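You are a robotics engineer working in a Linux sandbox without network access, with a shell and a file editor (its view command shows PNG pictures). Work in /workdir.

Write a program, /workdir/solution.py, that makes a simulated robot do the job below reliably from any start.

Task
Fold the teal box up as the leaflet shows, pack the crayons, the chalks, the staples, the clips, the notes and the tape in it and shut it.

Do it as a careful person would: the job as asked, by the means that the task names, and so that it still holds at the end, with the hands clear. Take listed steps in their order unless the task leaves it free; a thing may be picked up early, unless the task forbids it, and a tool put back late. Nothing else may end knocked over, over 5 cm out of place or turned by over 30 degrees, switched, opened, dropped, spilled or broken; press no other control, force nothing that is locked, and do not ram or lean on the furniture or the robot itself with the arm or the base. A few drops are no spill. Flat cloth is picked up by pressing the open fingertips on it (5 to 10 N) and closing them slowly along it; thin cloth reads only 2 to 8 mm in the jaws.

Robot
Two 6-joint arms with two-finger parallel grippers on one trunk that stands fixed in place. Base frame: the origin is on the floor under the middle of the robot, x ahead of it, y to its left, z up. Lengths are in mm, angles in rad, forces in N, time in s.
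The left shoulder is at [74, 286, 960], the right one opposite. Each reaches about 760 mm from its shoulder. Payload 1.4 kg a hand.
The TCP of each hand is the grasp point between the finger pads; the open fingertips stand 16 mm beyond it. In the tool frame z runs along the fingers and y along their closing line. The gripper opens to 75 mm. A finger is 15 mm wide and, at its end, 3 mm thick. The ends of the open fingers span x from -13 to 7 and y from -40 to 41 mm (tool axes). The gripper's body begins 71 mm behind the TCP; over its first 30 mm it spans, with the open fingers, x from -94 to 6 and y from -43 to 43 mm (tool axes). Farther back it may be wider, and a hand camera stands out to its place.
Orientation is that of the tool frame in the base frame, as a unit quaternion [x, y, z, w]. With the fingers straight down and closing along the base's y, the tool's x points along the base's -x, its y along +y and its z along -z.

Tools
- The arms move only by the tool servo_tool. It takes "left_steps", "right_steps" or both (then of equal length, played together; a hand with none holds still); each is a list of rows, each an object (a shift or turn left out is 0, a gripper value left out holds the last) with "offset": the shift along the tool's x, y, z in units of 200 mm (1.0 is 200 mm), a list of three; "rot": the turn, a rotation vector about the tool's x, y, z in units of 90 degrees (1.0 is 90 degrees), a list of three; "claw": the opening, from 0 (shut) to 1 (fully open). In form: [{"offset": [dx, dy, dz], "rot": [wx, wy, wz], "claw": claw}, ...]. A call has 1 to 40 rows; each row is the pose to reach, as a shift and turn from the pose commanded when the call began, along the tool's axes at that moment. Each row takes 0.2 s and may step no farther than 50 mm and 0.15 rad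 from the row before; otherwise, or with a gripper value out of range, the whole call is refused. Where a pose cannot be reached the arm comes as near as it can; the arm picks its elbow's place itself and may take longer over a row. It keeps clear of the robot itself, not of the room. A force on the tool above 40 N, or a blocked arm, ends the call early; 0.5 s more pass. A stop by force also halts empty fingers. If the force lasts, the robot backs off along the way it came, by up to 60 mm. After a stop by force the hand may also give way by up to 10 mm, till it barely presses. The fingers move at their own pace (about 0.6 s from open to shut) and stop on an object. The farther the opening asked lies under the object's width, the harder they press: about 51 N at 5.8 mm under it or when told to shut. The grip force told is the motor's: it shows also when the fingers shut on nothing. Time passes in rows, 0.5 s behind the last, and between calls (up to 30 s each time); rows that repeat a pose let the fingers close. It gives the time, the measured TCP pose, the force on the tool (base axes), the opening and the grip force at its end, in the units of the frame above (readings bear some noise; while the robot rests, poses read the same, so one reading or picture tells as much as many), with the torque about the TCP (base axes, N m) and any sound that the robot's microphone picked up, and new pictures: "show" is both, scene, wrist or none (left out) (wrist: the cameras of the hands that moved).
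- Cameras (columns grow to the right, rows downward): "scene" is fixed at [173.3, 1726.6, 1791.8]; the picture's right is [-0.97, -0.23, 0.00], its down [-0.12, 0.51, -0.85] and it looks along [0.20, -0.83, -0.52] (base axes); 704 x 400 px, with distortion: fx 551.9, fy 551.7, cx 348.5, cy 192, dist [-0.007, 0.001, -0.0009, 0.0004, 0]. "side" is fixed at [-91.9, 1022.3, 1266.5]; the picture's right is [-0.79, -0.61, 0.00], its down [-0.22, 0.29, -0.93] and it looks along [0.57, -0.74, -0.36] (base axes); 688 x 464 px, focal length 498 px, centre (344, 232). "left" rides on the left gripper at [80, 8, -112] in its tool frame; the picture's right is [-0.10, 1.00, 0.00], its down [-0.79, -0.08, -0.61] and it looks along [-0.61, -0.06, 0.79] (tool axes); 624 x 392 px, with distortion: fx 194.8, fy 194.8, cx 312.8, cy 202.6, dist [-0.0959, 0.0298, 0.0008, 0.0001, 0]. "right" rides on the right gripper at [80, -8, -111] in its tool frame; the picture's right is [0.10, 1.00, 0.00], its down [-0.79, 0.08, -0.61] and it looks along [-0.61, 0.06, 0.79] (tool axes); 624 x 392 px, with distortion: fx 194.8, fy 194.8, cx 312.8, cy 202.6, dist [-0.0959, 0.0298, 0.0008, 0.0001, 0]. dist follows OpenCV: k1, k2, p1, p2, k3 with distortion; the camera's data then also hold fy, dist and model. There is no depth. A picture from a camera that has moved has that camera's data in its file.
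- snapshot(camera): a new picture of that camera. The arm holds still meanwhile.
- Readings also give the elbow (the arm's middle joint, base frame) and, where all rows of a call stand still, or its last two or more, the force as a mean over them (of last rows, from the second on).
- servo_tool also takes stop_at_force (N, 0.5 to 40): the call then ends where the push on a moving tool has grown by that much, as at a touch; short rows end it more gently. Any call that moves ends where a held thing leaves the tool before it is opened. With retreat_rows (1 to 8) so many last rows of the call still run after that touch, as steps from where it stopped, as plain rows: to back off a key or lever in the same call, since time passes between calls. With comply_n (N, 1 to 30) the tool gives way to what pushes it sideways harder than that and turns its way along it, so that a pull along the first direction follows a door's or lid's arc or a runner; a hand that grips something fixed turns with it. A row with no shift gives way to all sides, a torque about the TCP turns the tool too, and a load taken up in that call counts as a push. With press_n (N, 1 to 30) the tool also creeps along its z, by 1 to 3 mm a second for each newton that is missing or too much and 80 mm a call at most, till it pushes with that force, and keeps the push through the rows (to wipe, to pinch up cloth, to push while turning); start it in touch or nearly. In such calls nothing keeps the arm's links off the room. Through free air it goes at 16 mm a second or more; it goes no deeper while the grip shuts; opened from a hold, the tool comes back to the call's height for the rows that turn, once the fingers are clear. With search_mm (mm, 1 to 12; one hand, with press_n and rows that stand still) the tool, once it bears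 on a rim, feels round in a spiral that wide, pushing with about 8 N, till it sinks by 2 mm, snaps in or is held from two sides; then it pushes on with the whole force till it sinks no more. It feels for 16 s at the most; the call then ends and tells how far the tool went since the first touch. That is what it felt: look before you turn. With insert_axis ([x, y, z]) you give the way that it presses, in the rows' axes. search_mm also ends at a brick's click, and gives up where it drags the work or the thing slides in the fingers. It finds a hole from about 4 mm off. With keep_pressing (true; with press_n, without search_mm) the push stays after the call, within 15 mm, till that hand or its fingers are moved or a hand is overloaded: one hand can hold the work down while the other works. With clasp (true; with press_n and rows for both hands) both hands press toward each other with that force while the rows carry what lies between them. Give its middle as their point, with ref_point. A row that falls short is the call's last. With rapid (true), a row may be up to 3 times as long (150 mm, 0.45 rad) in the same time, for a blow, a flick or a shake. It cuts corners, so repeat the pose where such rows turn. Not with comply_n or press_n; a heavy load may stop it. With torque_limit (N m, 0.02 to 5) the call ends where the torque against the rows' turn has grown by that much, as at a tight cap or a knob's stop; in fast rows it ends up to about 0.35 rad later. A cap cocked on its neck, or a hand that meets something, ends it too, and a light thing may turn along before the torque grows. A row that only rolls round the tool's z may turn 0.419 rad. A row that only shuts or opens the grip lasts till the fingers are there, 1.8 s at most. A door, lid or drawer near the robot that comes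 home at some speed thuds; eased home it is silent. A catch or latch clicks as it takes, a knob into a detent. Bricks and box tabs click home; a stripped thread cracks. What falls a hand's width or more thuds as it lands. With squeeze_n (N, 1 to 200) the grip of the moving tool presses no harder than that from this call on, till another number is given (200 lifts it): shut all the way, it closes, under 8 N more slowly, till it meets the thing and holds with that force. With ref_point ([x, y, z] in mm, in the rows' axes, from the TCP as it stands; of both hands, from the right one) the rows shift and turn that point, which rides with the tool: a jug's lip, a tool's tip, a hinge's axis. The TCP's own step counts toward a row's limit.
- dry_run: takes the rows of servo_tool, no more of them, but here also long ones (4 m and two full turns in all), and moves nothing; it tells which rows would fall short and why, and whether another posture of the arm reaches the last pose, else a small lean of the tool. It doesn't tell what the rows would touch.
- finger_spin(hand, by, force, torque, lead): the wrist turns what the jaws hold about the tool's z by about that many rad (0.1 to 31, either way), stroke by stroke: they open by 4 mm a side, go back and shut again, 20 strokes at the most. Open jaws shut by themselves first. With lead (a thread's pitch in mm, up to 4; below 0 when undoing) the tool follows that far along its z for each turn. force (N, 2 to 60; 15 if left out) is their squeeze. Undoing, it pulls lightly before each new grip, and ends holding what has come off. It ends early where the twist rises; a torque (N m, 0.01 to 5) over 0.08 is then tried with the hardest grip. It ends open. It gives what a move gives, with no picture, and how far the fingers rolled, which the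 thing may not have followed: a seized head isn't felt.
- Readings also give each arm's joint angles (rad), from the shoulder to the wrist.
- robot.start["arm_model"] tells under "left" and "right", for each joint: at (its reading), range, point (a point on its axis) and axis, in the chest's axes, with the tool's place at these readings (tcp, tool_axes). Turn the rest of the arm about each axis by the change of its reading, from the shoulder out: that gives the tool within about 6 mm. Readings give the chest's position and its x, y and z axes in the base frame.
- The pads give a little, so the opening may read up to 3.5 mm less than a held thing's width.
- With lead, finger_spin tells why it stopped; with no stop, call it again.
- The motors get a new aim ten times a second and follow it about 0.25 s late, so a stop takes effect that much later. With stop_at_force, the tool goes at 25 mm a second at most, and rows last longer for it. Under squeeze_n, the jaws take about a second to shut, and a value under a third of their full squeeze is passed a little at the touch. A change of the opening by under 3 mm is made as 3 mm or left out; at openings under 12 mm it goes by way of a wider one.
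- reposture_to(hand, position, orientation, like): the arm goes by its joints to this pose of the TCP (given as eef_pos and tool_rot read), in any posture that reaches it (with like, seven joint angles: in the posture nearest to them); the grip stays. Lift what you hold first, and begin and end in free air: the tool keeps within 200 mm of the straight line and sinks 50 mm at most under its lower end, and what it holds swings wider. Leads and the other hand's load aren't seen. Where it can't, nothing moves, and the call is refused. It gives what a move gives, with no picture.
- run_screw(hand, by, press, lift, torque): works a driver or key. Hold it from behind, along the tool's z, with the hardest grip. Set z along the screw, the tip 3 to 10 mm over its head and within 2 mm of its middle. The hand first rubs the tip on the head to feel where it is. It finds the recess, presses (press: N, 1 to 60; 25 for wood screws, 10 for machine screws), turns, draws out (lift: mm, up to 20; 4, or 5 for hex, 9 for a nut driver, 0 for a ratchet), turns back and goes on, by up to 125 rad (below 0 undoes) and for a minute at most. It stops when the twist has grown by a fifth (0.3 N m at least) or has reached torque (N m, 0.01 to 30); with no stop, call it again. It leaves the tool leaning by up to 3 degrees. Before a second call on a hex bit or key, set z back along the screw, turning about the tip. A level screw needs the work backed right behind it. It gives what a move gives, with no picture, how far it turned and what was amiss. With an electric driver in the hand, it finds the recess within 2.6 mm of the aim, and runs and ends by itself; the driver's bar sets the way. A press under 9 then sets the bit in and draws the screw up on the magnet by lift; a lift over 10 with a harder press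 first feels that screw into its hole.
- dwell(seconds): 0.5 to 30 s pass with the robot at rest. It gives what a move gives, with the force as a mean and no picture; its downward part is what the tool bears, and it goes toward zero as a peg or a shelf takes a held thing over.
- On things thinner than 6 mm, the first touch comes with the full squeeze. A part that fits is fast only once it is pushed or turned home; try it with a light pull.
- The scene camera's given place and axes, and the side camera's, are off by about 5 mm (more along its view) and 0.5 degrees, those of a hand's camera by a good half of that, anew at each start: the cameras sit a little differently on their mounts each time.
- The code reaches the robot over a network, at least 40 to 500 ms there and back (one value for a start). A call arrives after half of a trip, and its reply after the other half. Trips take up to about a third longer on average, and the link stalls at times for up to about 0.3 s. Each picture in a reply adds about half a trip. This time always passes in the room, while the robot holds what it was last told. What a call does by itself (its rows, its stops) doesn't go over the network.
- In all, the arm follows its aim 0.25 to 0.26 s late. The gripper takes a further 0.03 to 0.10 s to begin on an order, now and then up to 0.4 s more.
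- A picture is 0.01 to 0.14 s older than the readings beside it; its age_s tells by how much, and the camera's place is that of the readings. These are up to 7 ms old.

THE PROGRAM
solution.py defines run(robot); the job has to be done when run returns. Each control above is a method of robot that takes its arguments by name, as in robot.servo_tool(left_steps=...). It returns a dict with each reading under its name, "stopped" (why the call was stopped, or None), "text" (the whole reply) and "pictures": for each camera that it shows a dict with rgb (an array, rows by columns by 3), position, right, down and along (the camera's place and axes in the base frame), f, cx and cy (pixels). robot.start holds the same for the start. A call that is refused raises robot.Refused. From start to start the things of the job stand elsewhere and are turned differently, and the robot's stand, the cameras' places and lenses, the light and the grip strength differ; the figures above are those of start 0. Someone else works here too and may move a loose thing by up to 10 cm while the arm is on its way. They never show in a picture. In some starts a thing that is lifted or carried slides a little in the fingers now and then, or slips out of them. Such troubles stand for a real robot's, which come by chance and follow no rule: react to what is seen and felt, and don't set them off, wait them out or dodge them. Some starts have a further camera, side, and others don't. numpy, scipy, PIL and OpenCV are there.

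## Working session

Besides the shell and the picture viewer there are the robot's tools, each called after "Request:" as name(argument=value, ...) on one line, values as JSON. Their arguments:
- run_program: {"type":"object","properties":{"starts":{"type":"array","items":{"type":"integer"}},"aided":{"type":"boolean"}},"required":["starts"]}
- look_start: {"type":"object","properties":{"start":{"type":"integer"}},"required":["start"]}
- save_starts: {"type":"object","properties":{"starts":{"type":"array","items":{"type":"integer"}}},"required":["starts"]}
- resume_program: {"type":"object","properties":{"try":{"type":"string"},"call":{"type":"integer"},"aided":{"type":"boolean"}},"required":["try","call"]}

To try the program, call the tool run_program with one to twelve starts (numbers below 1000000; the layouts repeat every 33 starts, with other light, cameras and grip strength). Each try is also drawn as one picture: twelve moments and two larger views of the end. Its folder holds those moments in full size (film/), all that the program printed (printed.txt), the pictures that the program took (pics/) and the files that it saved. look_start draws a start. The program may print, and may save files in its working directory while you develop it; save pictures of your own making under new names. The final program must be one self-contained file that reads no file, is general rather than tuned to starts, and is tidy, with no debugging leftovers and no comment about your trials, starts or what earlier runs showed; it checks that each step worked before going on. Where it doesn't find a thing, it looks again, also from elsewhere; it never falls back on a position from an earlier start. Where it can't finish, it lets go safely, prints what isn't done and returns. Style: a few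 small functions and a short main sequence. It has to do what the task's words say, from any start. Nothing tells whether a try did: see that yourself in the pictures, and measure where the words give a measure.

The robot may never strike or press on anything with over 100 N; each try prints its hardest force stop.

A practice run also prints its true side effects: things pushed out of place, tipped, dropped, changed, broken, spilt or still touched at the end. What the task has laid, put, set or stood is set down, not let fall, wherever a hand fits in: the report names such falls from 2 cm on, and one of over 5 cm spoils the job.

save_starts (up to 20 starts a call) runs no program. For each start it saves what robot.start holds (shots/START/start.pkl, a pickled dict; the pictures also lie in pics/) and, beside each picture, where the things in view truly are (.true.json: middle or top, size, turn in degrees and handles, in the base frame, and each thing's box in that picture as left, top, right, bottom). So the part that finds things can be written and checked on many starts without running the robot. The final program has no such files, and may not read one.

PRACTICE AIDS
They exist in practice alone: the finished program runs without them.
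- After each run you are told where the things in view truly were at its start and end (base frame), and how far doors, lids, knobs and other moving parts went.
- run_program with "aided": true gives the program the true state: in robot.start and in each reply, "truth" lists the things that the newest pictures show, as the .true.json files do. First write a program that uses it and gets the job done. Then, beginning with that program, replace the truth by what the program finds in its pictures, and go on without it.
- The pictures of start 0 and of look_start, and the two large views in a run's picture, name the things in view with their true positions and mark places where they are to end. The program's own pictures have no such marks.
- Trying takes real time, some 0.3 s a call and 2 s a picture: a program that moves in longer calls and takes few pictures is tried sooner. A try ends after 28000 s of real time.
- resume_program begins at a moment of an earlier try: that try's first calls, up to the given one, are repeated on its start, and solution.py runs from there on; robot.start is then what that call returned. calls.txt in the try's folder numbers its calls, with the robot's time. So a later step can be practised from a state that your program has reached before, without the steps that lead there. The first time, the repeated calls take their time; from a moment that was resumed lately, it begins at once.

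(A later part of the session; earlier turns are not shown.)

View /workdir/v/a.png

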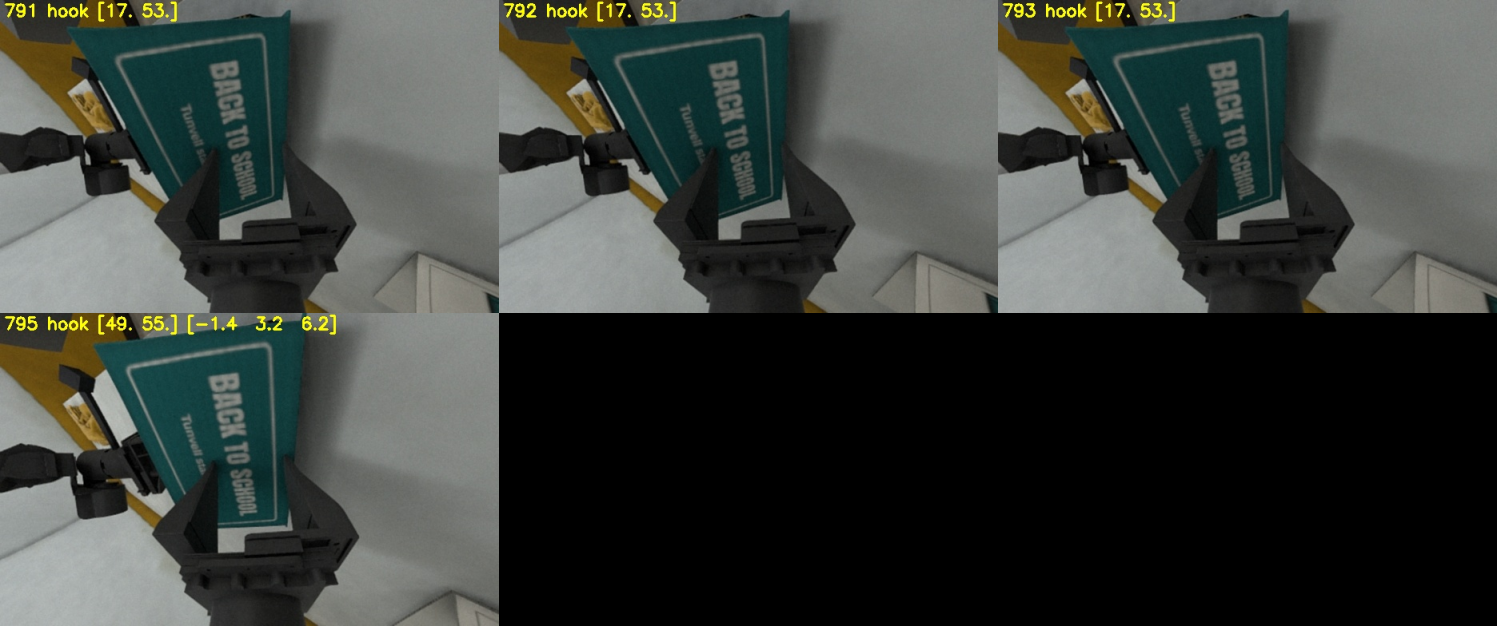

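```bash
cd /workdir; wc -l src/*.py; cat src/j_lid.py
```

```text
   102 src/a_geom.py
    83 src/b_view.py
   206 src/c_box.py
    61 src/c_things.py
   286 src/d_arm.py
   233 src/e_look.py
    61 src/e_map.py
   261 src/f_plan.py
   117 src/g_fold.py
   226 src/h_tray.py
   188 src/i_pack.py
   178 src/j_lid.py
    76 src/k_main.py
     6 src/z_dev.py
  2084 total
# ---------------------------------------------------------------- the lid

# One hand is hooked over the lid's hinge: its leading fingertip lies on the lid, the other behind the back wall.
AJAR, HOOK_LEAN, LID_HINGE = 67, 33, np.array([0, 74, 46.3])
# The angles of the back wall and the lid, the fingertip's reach from the lid's hinge, and its push forward and down.
RISING = [(60, 4, 82, 2, -0.3), (75, 6, 68, 3.2, 2), (88, 8, 54, 4.4, 4), (90, 15, 52, 5.5, 4)]


def on_lid(job, hand, wall, lid, reach, forward=0, down=0):
    """The aim at which the hook touches the lid at these angles; while the lid leans back, the finger meets its edge."""
    hand = turn(X, 0.85 * max(lid - AJAR, 0)) @ hand
    span, frame = hand[:3, 1] * np.sign(hand[1, 1]), job.panel('lid', {'back wall': wall, 'lid': lid})
    slope = max(np.arctan2(-hand[:3, 2] @ frame[:3, 2], -hand[:3, 2] @ frame[:3, 1]) + 0.2, 0)
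    tip = apply(frame, [0, 253 - (134 - reach) * np.cos(slope), (reach - 134) * np.sin(slope)])
    tip += hand[:3, 2] / hand[2, 2] * max(6 - tip[2], 0)
    gap = min((reach * cos_sin(max(lid, AJAR))[1] + 5) / span[1], JAWS) * np.interp(wall, (45, 75), (0, 1))
    return Aim(shift(*tip + span * gap / 2) @ hand, gap, (0, -forward, -down))


def lid_path(job, hand):
    """The aims that bring the back wall up and start the lid on its way over."""
    wall, lid = job.angles['back wall'], job.angles['lid']
    rows = [(row[0], max(row[1], lid), *row[2:]) for row in RISING if row[0] > wall + 10 or row[0] == 90]
    reach = np.interp(wall + lid, (60, 90), (82, 52))
    return [on_lid(job, hand, *row) for row in [(wall - 8, lid, reach), (wall + 8, lid + 1, reach, 0.5, -0.5), *rows]]


def felt_lid(job, arm):
    """The lid's angle and the hook's reach, going by where the leading fingertip is."""
    _, y, z = min((apply(job.local(arm), side * Y * arm.opening / 2) - LID_HINGE for side in (1, -1)), key=lambda tip: tip[1])
    return heading([z, -y]) + 1.5, np.hypot(y, z)


def at_front(jaws, y, z, back=0, down=0, gap=45):
    """The aim with the upper fingertip at a point before the box, the lower one 17 mm farther out."""
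    up = jaws[:3, 1] * np.sign(jaws[2, 1])
    return Aim(shift(*[0, y, z] - up * gap / 2) @ pose(jaws[:3, :3]), gap, (0, back, -down))


def lid_ways(job):
    """Hooks for one hand; the other first holds the front wall in its jaws and then pushes the tuck."""
    hands = [turn(Y, tilt) @ pointing((0, 0, 0), -90, HOOK_LEAN, roll) for tilt in (-15, 0, 15) for roll in (-90, 90)]
    poses = np.array([[on_lid(job, hand, *row).pose for row in ((25, 0, 82), (75, 6, 68), (90, 90, 52), (90, AJAR, 52))]
                      for hand in hands])
    fronts = [[at_front(pointing((0, 0, 0), 90, lean, roll) @ turn(Y, tilt), y, z, gap=gap).pose
               for y, z, lean, gap in ((-71, 48, 58, 15), (-105, 95, 68, 45), (-59, 56, 68, 45))]
              for tilt in (-20, -10, 0, 10, 20) for roll in (-90, 90)]
    return Ways(hands, poses, 60 * abs(poses[:, 0, 0, 2]) ** 2, floor_points([-60, 50]), 12, held=np.array(fronts),
                walls=job.raised(FLAP, {'back wall': 90, 'lid': 55})[::2], swept=lid_corners(job))


def lower_lid(job, arm, hand, grip):
    """Bring the lid over till it is nearly ajar while the other hand holds the front wall; gives the hook's aims."""
    def hook(lid, forward, down):
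        return job.placed([on_lid(job, hand, 90, lid, reach, forward, down)])

    holder = job.other(arm)
    hover(job, holder, grip, 15)
    press(job, holder, grip, 15, 14)
    leaving = job.aims([grip, shift(0, -8, 5) @ grip, shift(0, -40, 8) @ grip])
    job.move(holder, [Aim(None, None, job.frame[:3, :3] @ [0, 6, -15])], step=3)
    job.travel(arm, job.frame @ lid_path(job, hand)[0].pose @ shift(0, 0, -60), 0)
    measure(job, arm, job.picture(arm))
    job.move(arm, job.placed(lid_path(job, hand)), step=10)
    lid, reach = max(job.angles['lid'], 15), 52
    for down in (6.5, 9, 11):
        trace(job, arm, f'hook {np.round(felt_lid(job, arm))}')
        if felt_lid(job, arm)[1] > 60:
            job.move(arm, hook(lid, 5.5, down), step=5)
    reach = np.clip(felt_lid(job, arm)[1], 44, 64)
    force = (310 if lid < 30 else 150) / reach
    job.move(arm, [hook(angle, *np.multiply(force, cos_sin(angle)))[0] for angle in np.linspace(lid + 8, AJAR - 10, 5)], step=8)
    trace(job, arm, f'hook {np.round(felt_lid(job, arm))} {(arm.tip() - arm.goal)[:3, 3] @ job.frame[:3, :3]}')
    job.move(holder, leaving, step=15)
    return hook


def see_tuck(job, arm):
    """Find the dark slit between the tuck and the front wall: the box's frame as this arm sees it, and the lid's angle."""
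    view, angles = job.picture(arm), {**job.angles, 'back wall': 90, 'lid': AJAR}
    frame, _, _, share = fit_box(view, job.frame, angles, {}, (16, 8, 4), job.local(arm)[:3, 3], 1, ['lid'])
    across = range(-80, 81, 5)
    wall = sample(view.tint, view.project(apply(inv(view.pose) @ frame, [(x, -75.5, 38) for x in across])))

    def contrast(lid):
        tuck = inv(view.pose) @ frame @ job.panel('tuck', {'back wall': 90, 'lid': lid})
        pixels, normals = view.outline(apply(tuck, [(x, 294, 0) for x in across]), tuck[:3, 0], tuck[:3, 1])
        inner, outer = (sample(view.tint, pixels + step * normals) for step in (-2.5, 2.5))
        inner = np.minimum(inner, np.percentile(wall, 70))
        return np.average((inner - outer) / (abs(inner) + abs(outer) + 5), weights=sample(view.clear, pixels, 0) + 0.01)

    lid = max(range(45, 78), key=contrast)
    trace(job, arm, f'edge {lid} {contrast(lid):.2f} {(inv(job.frame) @ frame)[:3, 3]} share {share:.2f}')
    if share < 0.1:
        raise Stopped
    return frame, lid if contrast(lid) > 0.38 else max(felt_lid(job, job.other(arm))[0], AJAR + 6)


def push_tuck(job, arm, hook, jaws, frame, lid):
    """Bend the tuck in with the other hand's upper fingertip and lower it behind the front wall; tells whether it is in."""
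    def both(fronts, *hooked):
        aims = [Aim(frame @ local, gap, frame[:3, :3] @ push) for local, gap, push in (at_front(jaws, *row) for row in fronts)]
        job.play({pusher: pusher.line(aims, 3), **({arm: arm.line(hook(*hooked), 2.5)} if hooked else {})})
        trace(job, pusher, f'tuck {(pusher.tip() - pusher.goal)[:3, 3] @ frame[:3, :3]} {np.round(felt_lid(job, arm))}')
        _, back, up = (pusher.tip() - pusher.goal)[:3, 3] @ frame[:3, :3]
        return back > -9 and up < 9

    pusher, felt = job.other(arm), felt_lid(job, arm)[0]
    _, y, z = apply(job.panel('tuck', {'back wall': 90, 'lid': lid}), [0, 281, 0])
    height = min(z - 6, 73)
    both([(y - 10, z + 1), (y, z, 2, 1)])
    if (both([((y - 58) / 2, (z + height) / 2, 6, 2.5), (-58, height, 11, 2)], felt, 6, 1.5)
            and both([(-58, 60, 11, 3)], felt + 75 - lid, 8, 8)):
        both([(-60, 56, 9, 1)], felt + 80 - lid, 7, 11)
        both([(-63, 57, 3), (-82, 62)], felt + 82 - lid, 4, 11)
        return True
    height += max((pusher.tip() - pusher.goal)[2, 3] - 4, 0)
    both([(-70, height, 3), (-105, height)], felt, 2, 3)
    return False


def tuck_in(job, arm, hook, jaws):
    """Set the lid just ajar by eye and push the tuck in; tells whether that worked."""
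    pusher, aimed = job.other(arm), AJAR - 10
    for _ in range(7):
        job.move(pusher, job.placed([at_front(jaws, -105, 95)]), step=15)
        frame, lid = see_tuck(job, pusher)
        ajar = AJAR - 6 <= lid <= AJAR + 3
        if ajar and push_tuck(job, arm, hook, jaws, frame, lid):
            return True
        aimed = AJAR - 12 if ajar else np.clip(aimed + AJAR - 1 - lid, 38, 75)
        job.move(arm, hook(aimed, 2.4, 4.4), step=4)
    return False


def close_once(job):
    """Lower the lid and tuck it in; then press it home and keep it so while its creases settle."""
    arm, hand, (grip, jaws, _) = choose_pair(job, lid_ways(job))
    hook = lower_lid(job, arm, hand, grip)
    inside = tuck_in(job, arm, hook, jaws)
    job.move(job.other(arm), job.placed([at_front(jaws, -115, 80), at_front(jaws, -125, 130)]), step=15)
    if inside:
        job.move(arm, hook(88, 3, 22) + hook(94, 3, 22) * 4, step=3)
        job.wait(20)
        trace(job, arm, 'home')
        job.angles.update({'back wall': 88, 'lid': 92, 'tuck': 90})
    job.move(arm, [Aim(), Aim(shift(0, 0, 8) @ arm.goal), Aim(shift(0, 25, 160) @ arm.goal)], step=10)


def press_lid(job):
    """Press a lid whose tuck is in down on its front part, and keep it so while its creases settle."""
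    spots = np.array([pointing([0, -40, 48], yaw, pitch) for yaw in range(0, 360, 30) for pitch in (5, 20)])
    arm, spot = choose(job, Ways(spots, spots[:, None], 60 * (1 + spots[:, 2, 2]), floor_points([-60, 50]), down=14))
    hover(job, arm, spot, 0, 110)
    job.move(arm, job.aims([shift(0, 0, 40) @ spot]) + job.aims([shift(0, 0, 12) @ spot], down=3), step=5)
    press(job, arm, spot, 0, 14)
    job.wait(30)
    lift_off(job, arm)


def shut_lid(job):
    """Shut the lid, and see that it stays down."""
    def is_tucked():
        return job.angles['lid'] + job.angles['back wall'] > 150

    tucked = [{'lid': lid, 'back wall': 88, 'tuck': 90} for lid in (74, 80, 86, 92, 96)]
    sprung = [{'lid': lid, 'back wall': wall, 'tuck': min(job.angles['tuck'], 70) - 4}
              for lid in range(6, 61, 6) for wall in range(30, 73, 6)]
    for _ in range(6):
        if not is_tucked():
            arrange(job, [lid_ways(job)], 35)
        attempt(job, press_lid if is_tucked() else close_once, job)
        job.wait(10)
        if not (is_tucked() and review(job, tucked, certain=False)):
            review(job, sprung + tucked)
        if job.angles['lid'] + job.angles['back wall'] > 172:
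            return
    raise Failed('the lid would not stay shut')
```

```bash
cd /workdir; cat src/h_tray.py; cat src/k_main.py; cat harness.py
```

```text
# ---------------------------------------------------------------- ears and walls

FINGERTIPS = np.array([(x, y, z) for xs, half, z in (((-7, 5), 3, 0), ((-28, 5), 8.7, -30)) for x in xs for y in (-half, half)])


def floor_points(rows):
    return np.array([(x, y, CARD) for x in (-55, 0, 55) for y in rows])


def behind_ear(job, name, yaw, angle):
    """The pose in which the shut fingertips touch the back of an ear at this angle, leaning so that they alone do."""
    side, outward = PANELS[name][:2]
    ear = job.panel(name, {name: angle, side: 90})
    ahead, hand = ear[:3, 2], pointing((0, 0, 0), yaw)
    reaches = apply(hand, FINGERTIPS) @ ahead
    hand = turn(np.cross(ahead, Z), heading([30, reaches[4:].max() - reaches[:4].max() + 2])) @ hand
    corners = apply(hand, FINGERTIPS[:4])
    middle = corners.mean(0)
    height = np.interp(angle, (0, 60), (8.5, 17)) + middle[2] - corners[:, 2].min()
    depth = ((corners - middle) @ ahead).max()
    return shift(*apply(ear, (106.5 + height) * PANELS[side][1] + 113 * outward - depth * Z) - middle) @ hand


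def ear_ways(job, name):
    """Hands for sweeping an ear.  They must touch it low down at first, or the side leans over and the ear jams."""
    yaws = range(0, 360, 20)
    poses = np.array([[behind_ear(job, name, yaw, angle) for angle in (-68, -20, 30, 90, 145)] for yaw in yaws])
    free = clearance(poses, 0, job.raised([name])).min(1)
    penalties = 60 * (1 + poses[:, :, 2, 2]).mean(1) + 2 * np.maximum(5 - free, 0)
    held = floor_points(-PANELS[name][1][1] * np.array([0, 42]))
    return Ways(yaws, poses, penalties, floor_points([-40, 40]), held=held, walls=job.raised()[::2])


def fold_ear(job, name, later=()):
    """Sweep an ear in with the shut fingertips, while the other hand holds the floor."""
    def sweep(yaw):
        start = job.angles[name]
        return [Aim(behind_ear(job, name, yaw, angle), 0, job.panel(name, {name: angle})[:3, 2] * np.clip((angle - start) / 10, 0, 1.8))
                for angle in np.linspace(start - 24, ends[0], 18)]

    def step():
        ways = ear_ways(job, name)
        arrange(job, [ways, *later], 25)
        arm, yaw = hold_floor(job, ways, sweep, 70)
        aims = job.placed(sweep(yaw))
        job.move(arm, aims + aims[-1:] * 2, step=15)
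        trace(job, arm, f'ear {yaw} {job.local(arm)[:3, 2].round(1)} {job.local(arm)[:3, 0].round(1)}')
        ends.pop(0)
        back = job.aims([behind_ear(job, name, yaw, angle) for angle in range(130, 49, -20)])
        job.move(arm, back + [Aim(shift(0, 0, 70) @ back[-1].pose)])
        park(job, arm)
        lift_off(job, job.other(arm))

    ends = [145, 151, 157, 160, 160]
    require(work_on(job, name, 66, step, 5), f'the {name} would not fold')


def lid_corners(job, changes={}):
    return apply(job.panel('lid', changes), [(x, y, 0) for x in (-102, 102) for y in (119, 270)])


def tipped(wall, angle):
    """The tray's pose when tipped over a wall's hinge."""
    outward = PANELS[wall][1]
    return turn(np.cross(Z, outward), angle, 74 * outward)


def tip_ways(job, wall, most):
    """Grips for tipping the tray.  They must be near the hinge, or the tray turns in the jaws."""
    outward, flat = PANELS[wall][1], job.raised(changes={wall: 0})
    grips, penalties = side_grips(job, outward[1] * np.array([33, 44, 55]), range(-40, 41, 10), 36)
    poses = np.array([tipped(wall, angle) for angle in np.linspace(0, most, 4)]) @ grips[:, None]
    penalties += 4 * np.maximum(12 - clearance(poses[:, -1], 0, flat[(flat @ outward > 120) | (flat[:, 2] < 0)]), 0)
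    penalties += np.maximum(50 - spots_at(grips, [-FINGER_END * Z])[:, 0] @ outward, 0) / 2.2
    footing = [(x, outward[1] * y, 0) for x in (-70, 70) for y in (0, 145)]
    return Ways(grips, poses, penalties, footing, down=5, swept=lid_corners(job, {'back wall': 0}))


def raise_wall(job, wall, most, wanted, later=()):
    """Take the tray by a side and tip it over a wall's hinge, so that the table bends the wall up."""
    def step():
        arrange(job, [tip_ways(job, wall, most), *later])
        arm, grip = choose(job, tip_ways(job, wall, most))
        grasp(job, arm, grip, 26, 200)
        route = [Aim(job.frame @ shift(0, 0, np.interp(angle, (0, 13, 30, 50), (0, 7, 7, 0))) @ tipped(wall, angle) @ grip,
                     0, -np.interp(angle, (30, 50), (2, 5)) * Z) for angle in np.linspace(0, most, 13)]
        job.move(arm, route + route[-1:] * 3)
        trace(job, arm, 'tip')
        job.move(arm, [aim._replace(push=-2 * Z) for aim in route[::-2]] + job.aims([grip]))
        release(job, arm, 34)

    work_on(job, wall, wanted, step, 4)
    require(job.angles[wall] > 10, f'the {wall} would not rise')


# The front flap's way over the ears: the angles of its three creases, the hand's lean and gap, the push in and up.
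RAISING = [(90, 20, 9, 8, 55, 8, -6), (91, 36, 9, 8, 55, 7, -8), (91, 54, 9, 10, 55, 5, -10), (91, 72, 10, 10, 55, 3, -12),
           (91, 88, 10, 6, 55, 2, -13)]
CURLING = [(91, 90, 25, 0, 44, 1, -16), (91, 85, 50, 0, 30, 0, -14), (91, 80, 80, 0, 14, 0, -10), (90, 90, 90, 0, 9, 0, -5)]
# For a flap that is bent already: the outer fingertip's y and z, the hand's lean and gap, the push in and up.
PROPPING = [(-128, 26, 35, 72, 0, 0), (-100, 28, 35, 72, 1, 0), (-78, 36, 35, 72, 9, 0), (-78, 36, 33, 50, 7, -4),
            (-78, 35, 20, 44, 4, -10), (-79, 34, 8, 44, 1, -13)]
FLAP = ['front wall', 'wall top', 'inner wall']
HANDS = list(itertools.product((1, -1), (0, 10, 20)))        # which way round the hand is, and its lean along the wall


def behind_flap(job, hand, wall, top, fold, lean, gap):
    """The pose with the inner fingertip behind the front flap's end, at these angles of its creases."""
    flip, pitch = hand
    edge = apply(job.panel('inner wall', dict(zip(FLAP, (wall, top, fold)))), [-20 * flip, -169, 0])
    cos, sin = cos_sin(max(wall + top + fold, 100 - lean))
    tip = np.maximum(edge + 11 * np.array([0, cos, -sin]) - Y * 3 * (wall + top + fold < 190), [-np.inf, -np.inf, 13])
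    return pointing(tip, 90, lean, 90 * flip) @ turn(Y, -pitch) @ shift(0, -flip * gap / 2, 0)


def before_wall(hand, y, z, lean, gap):
    """The pose with the outer fingertip at a point in front of the wall."""
    flip, pitch = hand
    return pointing([-20 * flip, y, z], 90, lean, 90 * flip) @ turn(Y, -pitch) @ shift(0, flip * gap / 2, 0)


def astride(hand, rock=0):
    """The pose with the jaws deep down on both sides of the double wall."""
    flip, pitch = hand
    return pointing([-10 * flip, -68, 16], 90, 0, 90 * flip) @ turn(Y, -pitch) @ turn(Y, -rock, -15 * Z)


def roll_path(job, hand):
    """The aims that take the front flap from where it stands to where it is shut."""
    wall, top, fold = (job.angles[name] for name in FLAP)
    rows = [(wall - 5, top, fold, 10, 55, -2, 0), (max(70, wall), top + 5, fold + 4, 10, 55, 4, -1), *RAISING, *CURLING]
    aims = [Aim(behind_flap(job, hand, *row[:5]), row[4], (0, *row[5:])) for row in rows]
    propping = [Aim(before_wall(hand, *row[:4]), row[3], (0, *row[4:])) for row in PROPPING]
    return aims if top + fold < 38 else propping + aims[-len(CURLING):]


def roll_ways(job):
    rolling = np.array([[roll_path(job, hand)[index].pose for index in (0, 2, -4)] for hand in HANDS])
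    held = np.array([(x, y, CARD) for x in (-45, 0, 45) for y in (30, 55)])
    return Ways(HANDS, np.hstack([rolling, rock_ways().poses]), [5 - pitch / 4 for _, pitch in HANDS],
                floor_points([-74, 55]), 16, -0.6 * Y, held, job.raised()[::2])


def rock_ways():
    poses = np.array([[astride(hand, -12), astride(hand, 12)] for hand in HANDS])
    return Ways(HANDS, poses, [pitch / 4 for _, pitch in HANDS], floor_points([-74, 55]), down=21)


def top_ways():
    spots = np.array([turn(Y, tilt, np.array([0, -66, 50])) @ pointing([0, -66, 50], 90, 4, roll)
                      for tilt in range(-30, 31, 10) for roll in (0, 180)])
    return Ways(spots, spots[:, None], 60 * (1 + spots[:, 2, 2]), floor_points([-74, 0]), down=22)


def rock_in(job, arm, hand):
    """Squeeze the double wall and rock it downward, so that its tabs find their slots."""
    job.move(arm, job.aims([astride(hand)] * 6, 0), squeeze_n=24)
    rocks = [astride(hand, rock) for rock in (0, 12, -12, 12, -12, 12, -12, 0) for _ in range(3)]
    job.move(arm, job.aims(rocks, 0, 21), step=10)
    trace(job, arm, 'rocked')
    job.move(arm, job.aims([astride(hand)] * 2) + job.aims([astride(hand)] * 4 + [shift(0, 0, 90) @ astride(hand)], 50),
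             squeeze_n=200)


def steadied(arm, aim, axis):
    """An aim set back along an axis, since its downward push shifts the hand where the card gives way."""
    joints = arm.solve(aim.pose)[0]
    drift = (arm.tip(joints + arm.give(joints, aim.push * Z)) - arm.tip(joints))[:3, 3] @ axis
    return aim._replace(pose=shift(*-0.45 * drift * axis) @ aim.pose)


def roll_flap(job):
    """Roll the front flap over the ears with one finger and squeeze it shut against the other."""
    arrange(job, [roll_ways(job), top_ways()], 25)
    arm, hand = hold_floor(job, roll_ways(job), lambda hand: roll_path(job, hand), 45, 21)
    job.move(job.other(arm), [Aim(None, None, job.frame[:3, :3] @ [0, -3, -21])])
    aims = [steadied(arm, aim, job.frame[:3, 1]) for aim in job.placed(roll_path(job, hand))]
    for part in (aims[:-7], aims[-7:-5], aims[-5:-4], aims[-4:-2], aims[-2:] + [aims[-1]._replace(gap=0)] * 4):
        job.move(arm, part + part[-1:], step=5, squeeze_n=200)
        trace(job, arm, 'roll')
    if 7 < arm.opening < 12:
        job.angles.update(dict.fromkeys(FLAP, 90))
        job.move(arm, [Aim(None, 20)] * 3 + job.aims([astride(hand)]), step=8)
        lift_off(job, job.other(arm))
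        park(job, job.other(arm))
        return rock_in(job, arm, hand)
    job.move(arm, [Aim(None, 55)] * 3 + job.aims([shift(0, -10, 90) @ astride(hand)]), step=8)
    park(job, arm)
    lift_off(job, job.other(arm))


def seat_wall(job):
    """Press the double wall down on its top."""
    arrange(job, [top_ways()])
    arm, spot = choose(job, top_ways())
    hover(job, arm, spot, 0, 80)
    press(job, arm, spot, 0, 22)
    trace(job, arm, 'top')
    job.move(arm, job.aims([spot, shift(0, 0, 80) @ spot]))


def rock_again(job):
    arrange(job, [rock_ways(), top_ways()])
    arm, hand = choose(job, rock_ways())
    hover(job, arm, astride(hand), 40)
    job.move(arm, job.aims([astride(hand)]), step=8)
    rock_in(job, arm, hand)


def lock_wall(job):
    """Make the double front wall and work it down till its tabs click home."""
    def is_double():
        return job.clicks or sum(map(job.angles.get, FLAP)) > 240

    sprung = itertools.product(range(12, 69, 8), range(0, 61, 10), (0, 25, 45, 65))
    guesses = [dict(zip(FLAP, angles)) for angles in (*sprung, (90, 90, 90))]
    for _ in range(8):
        attempt(job, rock_again if is_double() else roll_flap, job)
        if not job.clicks:
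            review(job, guesses)
        if is_double():
            job.angles.update(dict.fromkeys([*FLAP, *SIDES, 'left front ear', 'right front ear'], 90))
            attempt(job, seat_wall, job)
        if job.clicks:
            return
    raise Failed('the front wall would not lock')
# ---------------------------------------------------------------- the job

def get_bearings(job):
    """Find the blank, learn the arms' errors on it, map the table and find the things to pack."""
    find_blank(job)
    require(any(calibrate(job, reach) for reach in (620, 560, 500)), 'the box could not be measured')
    views = survey(job)
    map_table(job, views)
    job.things = {name: locate(views, name, BOARD) for name in THINGS}
    for name in THINGS:
        if job.things[name] is None:
            seek(job, name)


def fold_sides(job):
    """Raise the side that is easier to reach, as a handle for moving the box, and crease both till they stand."""
    for index in range(4):
        sides = sorted(SIDES, key=lambda name: costs(job, crease_ways(job, name), job.frame[None]).min())
        if any(job.angles[name] > 50 for name in SIDES) or crease(job, sides[index % 2], 51, tries=4):
            break
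    for name in sorted(SIDES, key=job.angles.get, reverse=True):
        crease(job, name, 51)
        crease(job, name, 92, tries=3)
        require(job.angles[name] > 82, f'the {name} would not stand')


def fold_front(job):
    for name in ('left front ear', 'right front ear'):
        fold_ear(job, name)
    raise_wall(job, 'front wall', 70, 24, [roll_ways(job)])


def fold_back(job):
    for name in ('left back ear', 'right back ear'):
        fold_ear(job, name)
    for name, wanted, later in (('left wing', 91, ['right wing', 'tuck']), ('right wing', 91, ['tuck']), ('tuck', 62, [])):
        crease(job, name, 51, later)
        crease(job, name, wanted, later, 4)
        require(job.angles[name] > wanted - 7, f'the {name} would not fold')
    raise_wall(job, 'back wall', 76, 18)


def pack_all(job):
    """Pack the things, the easiest first, with the box where the lid can be shut too."""
    steps = [lid_ways(job)] + [ways for ways in (pack_ways(job, name) for name in job.things) if ways.penalties.min() < AWKWARD]
    arrange(job, steps, 40, len(steps))
    while job.things:
        pack(job, min(job.things, key=lambda name: max(costs(job, pack_ways(job, name), job.frame[None]).min(), 20)))


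def persist(job, step):
    """Do a step, taking it up again where a move was cut short."""
    for _ in range(4):
        try:
            return step(job)
        except (Stopped, job.robot.Refused):
            recover(job)
    raise Failed('the arms were stopped again and again')


def run(robot):
    job = Job(robot)
    steps = {'finding the box and the things': get_bearings, 'folding the sides': fold_sides,
             'raising the front': fold_front, 'locking the front wall': lock_wall,
             'folding the back and the flaps of the lid': fold_back, 'packing': pack_all, 'shutting the lid': shut_lid}
    try:
        for title in list(steps):
            persist(job, steps[title])
            del steps[title]
        print('The box is folded, packed and shut.')
    except Failed as trouble:
        print(f'Given up, as {trouble}. Not done: {"; ".join(steps)}.')
        recover(job)
    for arm in job.arms:
        with contextlib.suppress(Stopped):
            park(job, arm)
import os; os.environ["OMP_NUM_THREADS"]=os.environ["OPENBLAS_NUM_THREADS"]="1"
import sys; sys.path.insert(0,'/workdir')
from dbg import *
def run(robot): full(robot)
```

```bash
cd /workdir; cat src/a_geom.py src/b_view.py src/c_box.py
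```

```text
"""Fold a mailer box up from its flat blank, pack six things in it and shut it.

Lengths are in mm, forces in N and angles in degrees (joints in rad).  The box frame lies on the table under the
middle of the box's floor, with y toward the lid.  The hands' cameras measure the box before and after each step.
"""
import collections
import contextlib
import itertools
import re

import cv2
import numpy as np
from numpy.linalg import inv, norm
from scipy.ndimage import map_coordinates
from scipy.optimize import least_squares, minimize
from scipy.sparse import coo_matrix
from scipy.sparse.csgraph import dijkstra
from scipy.spatial import ConvexHull, cKDTree
from scipy.spatial.transform import Rotation

X, Y, Z = np.eye(3)
TABLE = 740.0


class Failed(Exception):
    """A step did not work, even when tried again."""


class Stopped(Exception):
    """A move ended early."""


def require(done, trouble):
    if not done:
        raise Failed(trouble)


# ---------------------------------------------------------------- geometry

def rot(vector):
    return cv2.Rodrigues(np.asarray(vector, float))[0]


def rotvec(matrix):
    return Rotation.from_matrix(matrix).as_rotvec()


def pose(matrix=np.eye(3), point=(0, 0, 0)):
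    result = np.eye(4)
    result[:3, :3], result[:3, 3] = matrix, point
    return result


def shift(x, y, z):
    return pose(point=(x, y, z))


def turn(axis, angle, about=(0, 0, 0)):
    matrix = rot(np.multiply(axis, np.radians(angle)))
    return pose(matrix, about - matrix @ about)


def apply(frame, points):
    return np.asarray(points, float) @ frame[:3, :3].T + frame[:3, 3]


def spots_at(poses, points):
    """The points as carried by each of the poses."""
    return np.swapaxes(poses[..., :3, :3] @ np.transpose(points) + poses[..., :3, 3:], -1, -2)


def blend(a, b, part):
    return pose(a[:3, :3] @ rot(rotvec(a[:3, :3].T @ b[:3, :3]) * part), a[:3, 3] + (b[:3, 3] - a[:3, 3]) * part)


def apart(a, b):
    """The distance and the angle between two poses."""
    return norm(a[:3, 3] - b[:3, 3]), np.degrees(norm(rotvec(a[:3, :3].T @ b[:3, :3])))


def on_table(x, y, yaw):
    return shift(x, y, TABLE) @ turn(Z, yaw)


def heading(vector):
    return np.degrees(np.arctan2(vector[1], vector[0]))


def place_of(frame):
    return np.array([frame[0, 3], frame[1, 3], heading(frame[:, 0])])


def wrap(angle):
    return (angle + 180) % 360 - 180


def cos_sin(angle):
    return np.cos(np.radians(angle)), np.sin(np.radians(angle))


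def unit(vectors):
    return vectors / np.maximum(norm(vectors, axis=-1, keepdims=True), 1e-9)
# ---------------------------------------------------------------- pictures

class View:
    """A picture with its lens and its camera's pose."""

    def __init__(self, picture):
        axes = np.array([picture['right'], picture['down'], picture['along']], float).T
        self.pose = pose(Rotation.from_matrix(axes).as_matrix(), picture['position'])
        self.focal = np.array([picture['f'], picture.get('fy', picture['f'])])
        self.centre = np.array([picture['cx'], picture['cy']])
        self.dist = np.array(picture.get('dist', np.zeros(5)), float)
        self.rgb = cv2.GaussianBlur(np.asarray(picture['rgb'], np.float32), (0, 0), 0.8)
        red, green, blue = cv2.split(self.rgb)
        self.tint = green - red
        self.purity = self.tint / (green + red + 8)
        self.teal = (self.purity > 0.22) & (blue > 0.65 * green) & (blue < 1.45 * green)
        self.clear = np.pad(np.ones(np.subtract(self.teal.shape, 6), np.uint8), 3)
        bright = self.rgb.max(2)
        grey = np.ptp(self.rgb, axis=2) <= 0.2 * bright
        white = np.median(self.rgb[grey & (bright >= np.percentile(bright[grey], 70))], 0)
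        self.hue, self.colour, self.value = cv2.split(cv2.cvtColor(self.rgb / white, cv2.COLOR_RGB2HSV))

    def project(self, points):
        """Pixels of points given in the camera's frame."""
        flat = np.clip(points[..., :2] / np.maximum(points[..., 2:], 1e-3), -3, 3)
        x, y = flat[..., 0], flat[..., 1]
        k1, k2, p1, p2, k3 = self.dist
        r = x * x + y * y
        gain = 1 + r * (k1 + r * (k2 + r * k3))
        bent = [x * gain + 2 * p1 * x * y + p2 * (r + 2 * x * x), y * gain + 2 * p2 * x * y + p1 * (r + 2 * y * y)]
        return np.stack(bent, -1) * self.focal + self.centre

    def rays(self, pixels):
        flat = ((np.asarray(pixels, float) - self.centre) / self.focal).reshape(-1, 1, 2)
        flat = cv2.undistortPointsIter(flat, np.eye(3), self.dist, None, None, (cv2.TERM_CRITERIA_COUNT, 12, 0))[:, 0]
        return np.c_[flat, np.ones(len(flat))]

    def on_plane(self, pixels, height):
        """Where the pixels' rays meet a level plane."""
        rays = self.rays(pixels) @ self.pose[:3, :3].T
        return self.pose[:3, 3] + rays * ((height - self.pose[2, 3]) / np.minimum(rays[:, 2:], -1e-3))

    def hide(self, pixels, margin=3):
        """Leave the hull of these pixels out of all measuring."""
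        hull = cv2.convexHull(np.int32(pixels))
        cv2.fillConvexPoly(self.clear, hull, 0)
        cv2.polylines(self.clear, [hull], True, 0, 2 * margin)

    def outline(self, points, along, outward):
        """Pixels of outline points and the outward normals there."""
        pixels = self.project(points)
        normals = unit(self.project(points + along) - pixels)[:, ::-1] * [1, -1]
        return pixels, normals * np.sign(((self.project(points + outward) - pixels) * normals).sum(1))[:, None]


def sample(image, pixels, order=1):
    return map_coordinates(image, [pixels[..., 1], pixels[..., 0]], order=order, output=np.float32)


def find_edges(image, pixels, normals, reach, gate=None):
    """Seek along each normal where the image falls most steeply; give that pixel and the fall."""
    steps = np.arange(-reach - 1, reach + 1.01, 0.5)
    spots = pixels[:, None] + normals[:, None] * steps[:, None]
    fall = sample(image, spots - normals[:, None]) - sample(image, spots + normals[:, None])
    allowed = 1 if gate is None else gate(spots - 2 * normals[:, None], spots + 2 * normals[:, None])
    best = (fall * allowed * (1 - 0.5 * (steps / reach) ** 2))[:, 2:-2].argmax(1) + 2
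    rows = np.arange(len(pixels))
    near = best[:, None] + np.arange(-2, 3)
    weights = np.maximum(fall[rows[:, None], near], 0) ** 3 + 1e-9
    offsets = (steps[near] * weights).sum(1) / weights.sum(1)
    return pixels + normals * offsets[:, None], (fall * allowed)[rows, best]


def settle(misses, start, slack, scale):
    """Robust least squares on pixel misses, each unknown held near zero within its slack; gives its spread too."""
    x = np.array(start, float)
    for _ in range(3):
        miss = misses(x)
        slopes = np.array([(misses(x + 0.01 * step) - miss) / 0.01 for step in np.eye(len(x))])
        weighted = slopes / (1 + (miss / scale) ** 2) / (2 * scale) ** 2
        spread = inv(weighted @ slopes.T + np.diag(slack ** -2.0))
        x = x - spread @ (weighted @ miss + x / slack ** 2)
    return x, np.sqrt(np.diag(spread))
# ---------------------------------------------------------------- the box and how it is seen

CARD = 3.0


def mirrored(half):
    return half + [(-x, y) for x, y in reversed(half)]


def blank():
    """The panels: name -> parent, outward direction, distance of the hinge, outline."""
    panels = {
        'floor': (None, Y, 0, mirrored([(106.5, -74), (106.5, 74)])),
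        'front wall': ('floor', -Y, 74, mirrored([(106.5, -119.1), (106.5, -74)])),
        'wall top': ('front wall', -Y, 119.1, mirrored([(103.9, -125.9), (103.9, -119.1)])),
        'inner wall': ('wall top', -Y, 125.9, mirrored(
            [(42, -169), (42, -172), (77, -172), (77, -169), (101.3, -169), (103.7, -125.9)])),
        'back wall': ('floor', Y, 74, mirrored([(106.5, 74), (106.5, 118.8)])),
        'lid': ('back wall', Y, 118.8, mirrored([(102.3, 118.8), (102.3, 257)])),
        'tuck': ('lid', Y, 257, mirrored([(97.8, 257), (85.4, 294.1)]))}
    right = {
        'side': ('floor', X, 106.5, [(106.5, -70.7), (152, -70.7), (152, 70.7), (106.5, 70.7)]),
        'front ear': ('side', -Y, 70.7, [(109.5, -70.7), (109.5, -129.4), (140, -129.4), (150, -109.7), (150, -70.7)]),
        'back ear': ('side', Y, 70.7, [(150, 70.7), (150, 103.6), (140, 123.3), (109.5, 123.3), (109.5, 70.7)]),
        'wing': ('lid', X, 102.3, [(102.3, 126), (112, 130.5), (121, 137), (130.5, 149.5), (139.2, 166.8),
                                   (139.2, 236), (102.3, 251.2)])}
    for side, sign in (('right ', 1), ('left ', -1)):
        for name, (parent, outward, hinge, outline) in right.items():
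            panels[side + name] = (side + parent if parent == 'side' else parent, outward * [sign, 1, 1], hinge,
                                   [(sign * x, y) for x, y in outline[::sign]])
    return panels


PANELS = blank()
NAMES = list(PANELS)
SIDES = ['left side', 'right side']
HINGES = np.array([outward * distance + Z * CARD / 2 for _, outward, distance, _ in PANELS.values()])
HINGE_AXES = np.array([np.cross(outward, Z) for _, outward, _, _ in PANELS.values()])
SLOTS = [[(x, -70), (x, -65), (x + 36.5, -65), (x + 36.5, -70)] for x in (-77.5, 41)]


def panel_map():
    """Which panel lies where in the flat blank, in cells of a quarter millimetre."""
    cells = np.full((2000, 1300), 255, np.uint8)
    for index, outline in [*enumerate(panel[3] for panel in PANELS.values()), *((255, slot) for slot in SLOTS)]:
        cv2.fillPoly(cells, [np.int32((np.add(outline, [162, 190]) * 4).round())], index)
    return cells


def rim_points():
    """Points along the panels' rims in the flat blank: their panels, places and directions."""
    found = []
    for index, outline in [*enumerate(panel[3] for panel in PANELS.values()), *((0, slot) for slot in SLOTS)]:
        corners = np.c_[outline, np.full(len(outline), CARD / 2)]
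        for a, b in zip(corners, np.roll(corners, -1, 0)):
            count = int(norm(b - a) / 5) if norm(b - a) > 9 else 0
            found += [(index, a + (b - a) * (k + 0.5) / count, unit(b - a)) for k in range(count)]
    return map(np.array, zip(*found))


def owners(points):
    """The panels in which these points of the flat blank lie."""
    column, row = np.clip(points[..., 0] * 4 + 648.5, 0, 1299), np.clip(points[..., 1] * 4 + 760.5, 0, 1999)
    return PANEL_MAP.take(np.int32(row) * 1300 + np.int32(column))


PANEL_MAP = panel_map()
RIM_PANEL, RIM_POINT, RIM_ALONG = rim_points()
RIM_CREASE = owners(RIM_POINT + np.cross(RIM_ALONG, Z)) < 255


def borne_by(names):
    """The numbers of these panels and of all that hang on them."""
    found = set(names)
    for name, (parent, *_) in PANELS.items():
        found |= {name} if parent in found else set()
    return [NAMES.index(name) for name in found]


def panel_frames(angles):
    """For each panel, the pose that takes it from the flat blank to its place in the box frame."""
    frames = np.tile(np.eye(4), (len(NAMES), 1, 1))
    frames[:, :3, :3] = Rotation.from_rotvec(HINGE_AXES * np.radians([[angles[name]] for name in NAMES])).as_matrix()
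    frames[:, :3, 3] = HINGES - carried(frames, HINGES, 0)
    for index, name in enumerate(NAMES[1:], 1):
        frames[index] = frames[NAMES.index(PANELS[name][0])] @ frames[index]
    return frames


def carried(frames, points, weight=1):
    return np.einsum('nij,nj->ni', frames[:, :3, :3], points) + weight * frames[:, :3, 3]


def cast(frames, rays, panels=range(len(NAMES))):
    """For rays from the frames' origin: the depth at which each meets these panels, and whether on a teal face."""
    back = np.float32(inv(frames[panels]))
    eyes, local = back[:, None, :3, 3:], (back[:, :3, :3] @ np.float32(rays.T))[:, None]
    height = eyes[:, :, 2] - CARD / 2
    reach = (np.sign(height) * np.float32([[1], [0], [-1]]) * CARD / 2 - height) / (local[:, :, 2] + 1e-9)
    spots = np.moveaxis(eyes[:, :, :2] + local[:, :, :2] * reach[:, :, None], 2, -1)
    reach[(owners(spots) != np.reshape(panels, (-1, 1, 1))) | (reach <= 0)] = np.inf
    faces = np.where(abs(height[:, 0]) > CARD / 2, reach[:, 0], np.inf).min(0, initial=np.inf)
    depth = reach.min((0, 1), initial=np.inf)
    return depth, np.isfinite(faces) & (faces == depth)


def visible_rim(view, frames):
    """The rim points where a teal face should be seen to end: panels, places in the blank, pixels, normals."""
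    facing = np.sign(inv(frames)[:, 2, 3] - CARD / 2)[RIM_PANEL]
    flat, own = RIM_POINT + np.outer(facing, Z) * CARD / 2, frames[RIM_PANEL]
    points = carried(own, flat)
    pixels, normals = view.outline(points, carried(own, RIM_ALONG, 0), carried(own, np.cross(RIM_ALONG, Z), 0))
    depth, inside = cast(frames, view.rays(pixels - 1.5 * normals))
    beyond, outside = cast(frames, view.rays(pixels + normals))
    good = inside & ~outside & (abs(depth - points[:, 2]) < 10) & (points[:, 2] > 30)
    good &= (sample(view.clear, pixels, 0) > 0) & (np.isinf(beyond) | ~RIM_CREASE)
    return RIM_PANEL[good], flat[good], pixels[good], normals[good]


def teal_edges(view, pixels, normals, reach):
    """Seek where the teal ends along each normal; gives that pixel and whether there is such an edge."""
    def gate(inner, outer):
        purity = sample(view.purity, inner)
        return (purity > 0.22) & (sample(view.purity, outer) < 0.7 * purity) & (sample(view.clear, outer, 0) > 0)

    edges, fall = find_edges(view.tint, pixels, normals, reach, gate)
    return edges, fall > 4


def fit_box(view, frame, angles, loose, reaches, pivot, tilt, unknown=()):
    """Fit the box's pose and its loose angles (name -> slack) to the teal edges, but for those of unknown panels.

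    Gives the pose, the angles, the spreads of the unknowns and the share of the expected edges that was found.
    """
    def state(x):
        moved = frame @ shift(*(pivot + x[3:6])) @ pose(rot(np.radians(x[:3]))) @ shift(*-pivot)
        return moved, {**angles, **{name: angles[name] + change for name, change in zip(loose, x[6:])}}

    def frames_of(x):
        moved, bent = state(x)
        return inv(view.pose) @ moved @ panel_frames(bent)

    slack = np.r_[tilt, tilt, 10, 30, 30, 5 * tilt, list(loose.values())]
    x, spread, share = 0 * slack, slack, 0
    for reach in reaches:
        panels, flat, pixels, normals = visible_rim(view, frames_of(x))
        edges, good = teal_edges(view, pixels, normals, reach)
        good &= ~np.isin(panels, borne_by(unknown))
        if good.sum() < 25:
            return frame, angles, slack, 0

        def misses(x):
            return ((view.project(carried(frames_of(x)[panels], flat)) - edges) * normals).sum(1)[good]

        x, spread = settle(misses, x, slack, reach / 4)
        share = (abs(misses(x)) < 1.2).sum() / len(good)
    return *state(x), spread, share


class Coverage:
    """Where a view shows teal, and where neither that nor shadow or print, on a coarse grid."""

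    def __init__(self, view, frame, angles, moving=()):
        pixels = np.argwhere(view.clear[::4, ::4])[:, ::-1] * 4
        bright = np.uint8(~view.teal & (view.value > 0.16)) * view.clear
        _, parts, stats, _ = cv2.connectedComponentsWithStats(cv2.morphologyEx(bright, cv2.MORPH_OPEN, np.ones((9, 9))))
        other = (parts > 0) & (stats[parts, cv2.CC_STAT_AREA] > 3000)
        self.teal, self.other = view.teal[pixels[:, 1], pixels[:, 0]], other[pixels[:, 1], pixels[:, 0]]
        self.teal &= (abs(apply(inv(frame), view.on_plane(pixels, TABLE)) - Y * 60) < [190, 270, 50]).all(1)
        self.rays, self.camera, self.moving = view.rays(pixels), inv(view.pose) @ frame, borne_by(moving)
        self.still = cast(self.camera @ panel_frames(angles), self.rays, np.setdiff1d(range(len(NAMES)), self.moving))

    def mismatch(self, angles):
        """In how many spots teal is missing on the card or shows beside it, and in how many the card is in view."""
        depth, expected = cast(self.camera @ panel_frames(angles), self.rays, self.moving)
        depth, expected = np.minimum(depth, self.still[0]), expected | self.still[1]
        return (expected & self.other | self.teal & np.isinf(depth)).sum(), max(expected.sum(), 1)


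def evidence(view, frame, angles, guesses):
    """How well a picture bears out each of these guesses at some of the angles."""
    coverage, scores = Coverage(view, frame, angles, guesses[0]), []
    for guess in guesses:
        found = teal_edges(view, *visible_rim(view, coverage.camera @ panel_frames({**angles, **guess}))[2:], 2.5)[1]
        scores.append(found.sum() - 0.6 * (~found).sum() - 0.25 * coverage.mismatch({**angles, **guess})[0])
    return np.array(scores)


def search_box(views, angles, places):
    """The place on the table (x, y, yaw), at or near one of those given, where the card covers most teal."""
    rows, columns = np.mgrid[20:2000:56, 20:1300:56].reshape(2, -1)
    owner = PANEL_MAP[rows, columns]
    flat = np.c_[columns / 4 - 162, rows / 4 - 190, 0 * rows + CARD / 2][owner < 255]
    points = carried(panel_frames(angles)[owner[owner < 255]], flat)
    maps = [cv2.GaussianBlur(np.float32(view.teal * 1.3 - 0.3) * view.clear, (0, 0), 2) for view in views]

    def cover(place):
        return sum(sample(image, view.project(apply(inv(view.pose) @ on_table(*place), points))).mean()
                   for view, image in zip(views, maps)) / len(views)

    tries = [minimize(lambda place: -cover(place), start, method='Nelder-Mead',
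                      options={'initial_simplex': start + np.vstack([np.zeros(3), np.diag([20, 20, 10])]),
                               'xatol': 0.5, 'fatol': 1})
             for start in np.array(sorted(places, key=cover)[-6:], float)]
    best = min(tries, key=lambda result: result.fun)
    return best.x, -best.fun
```

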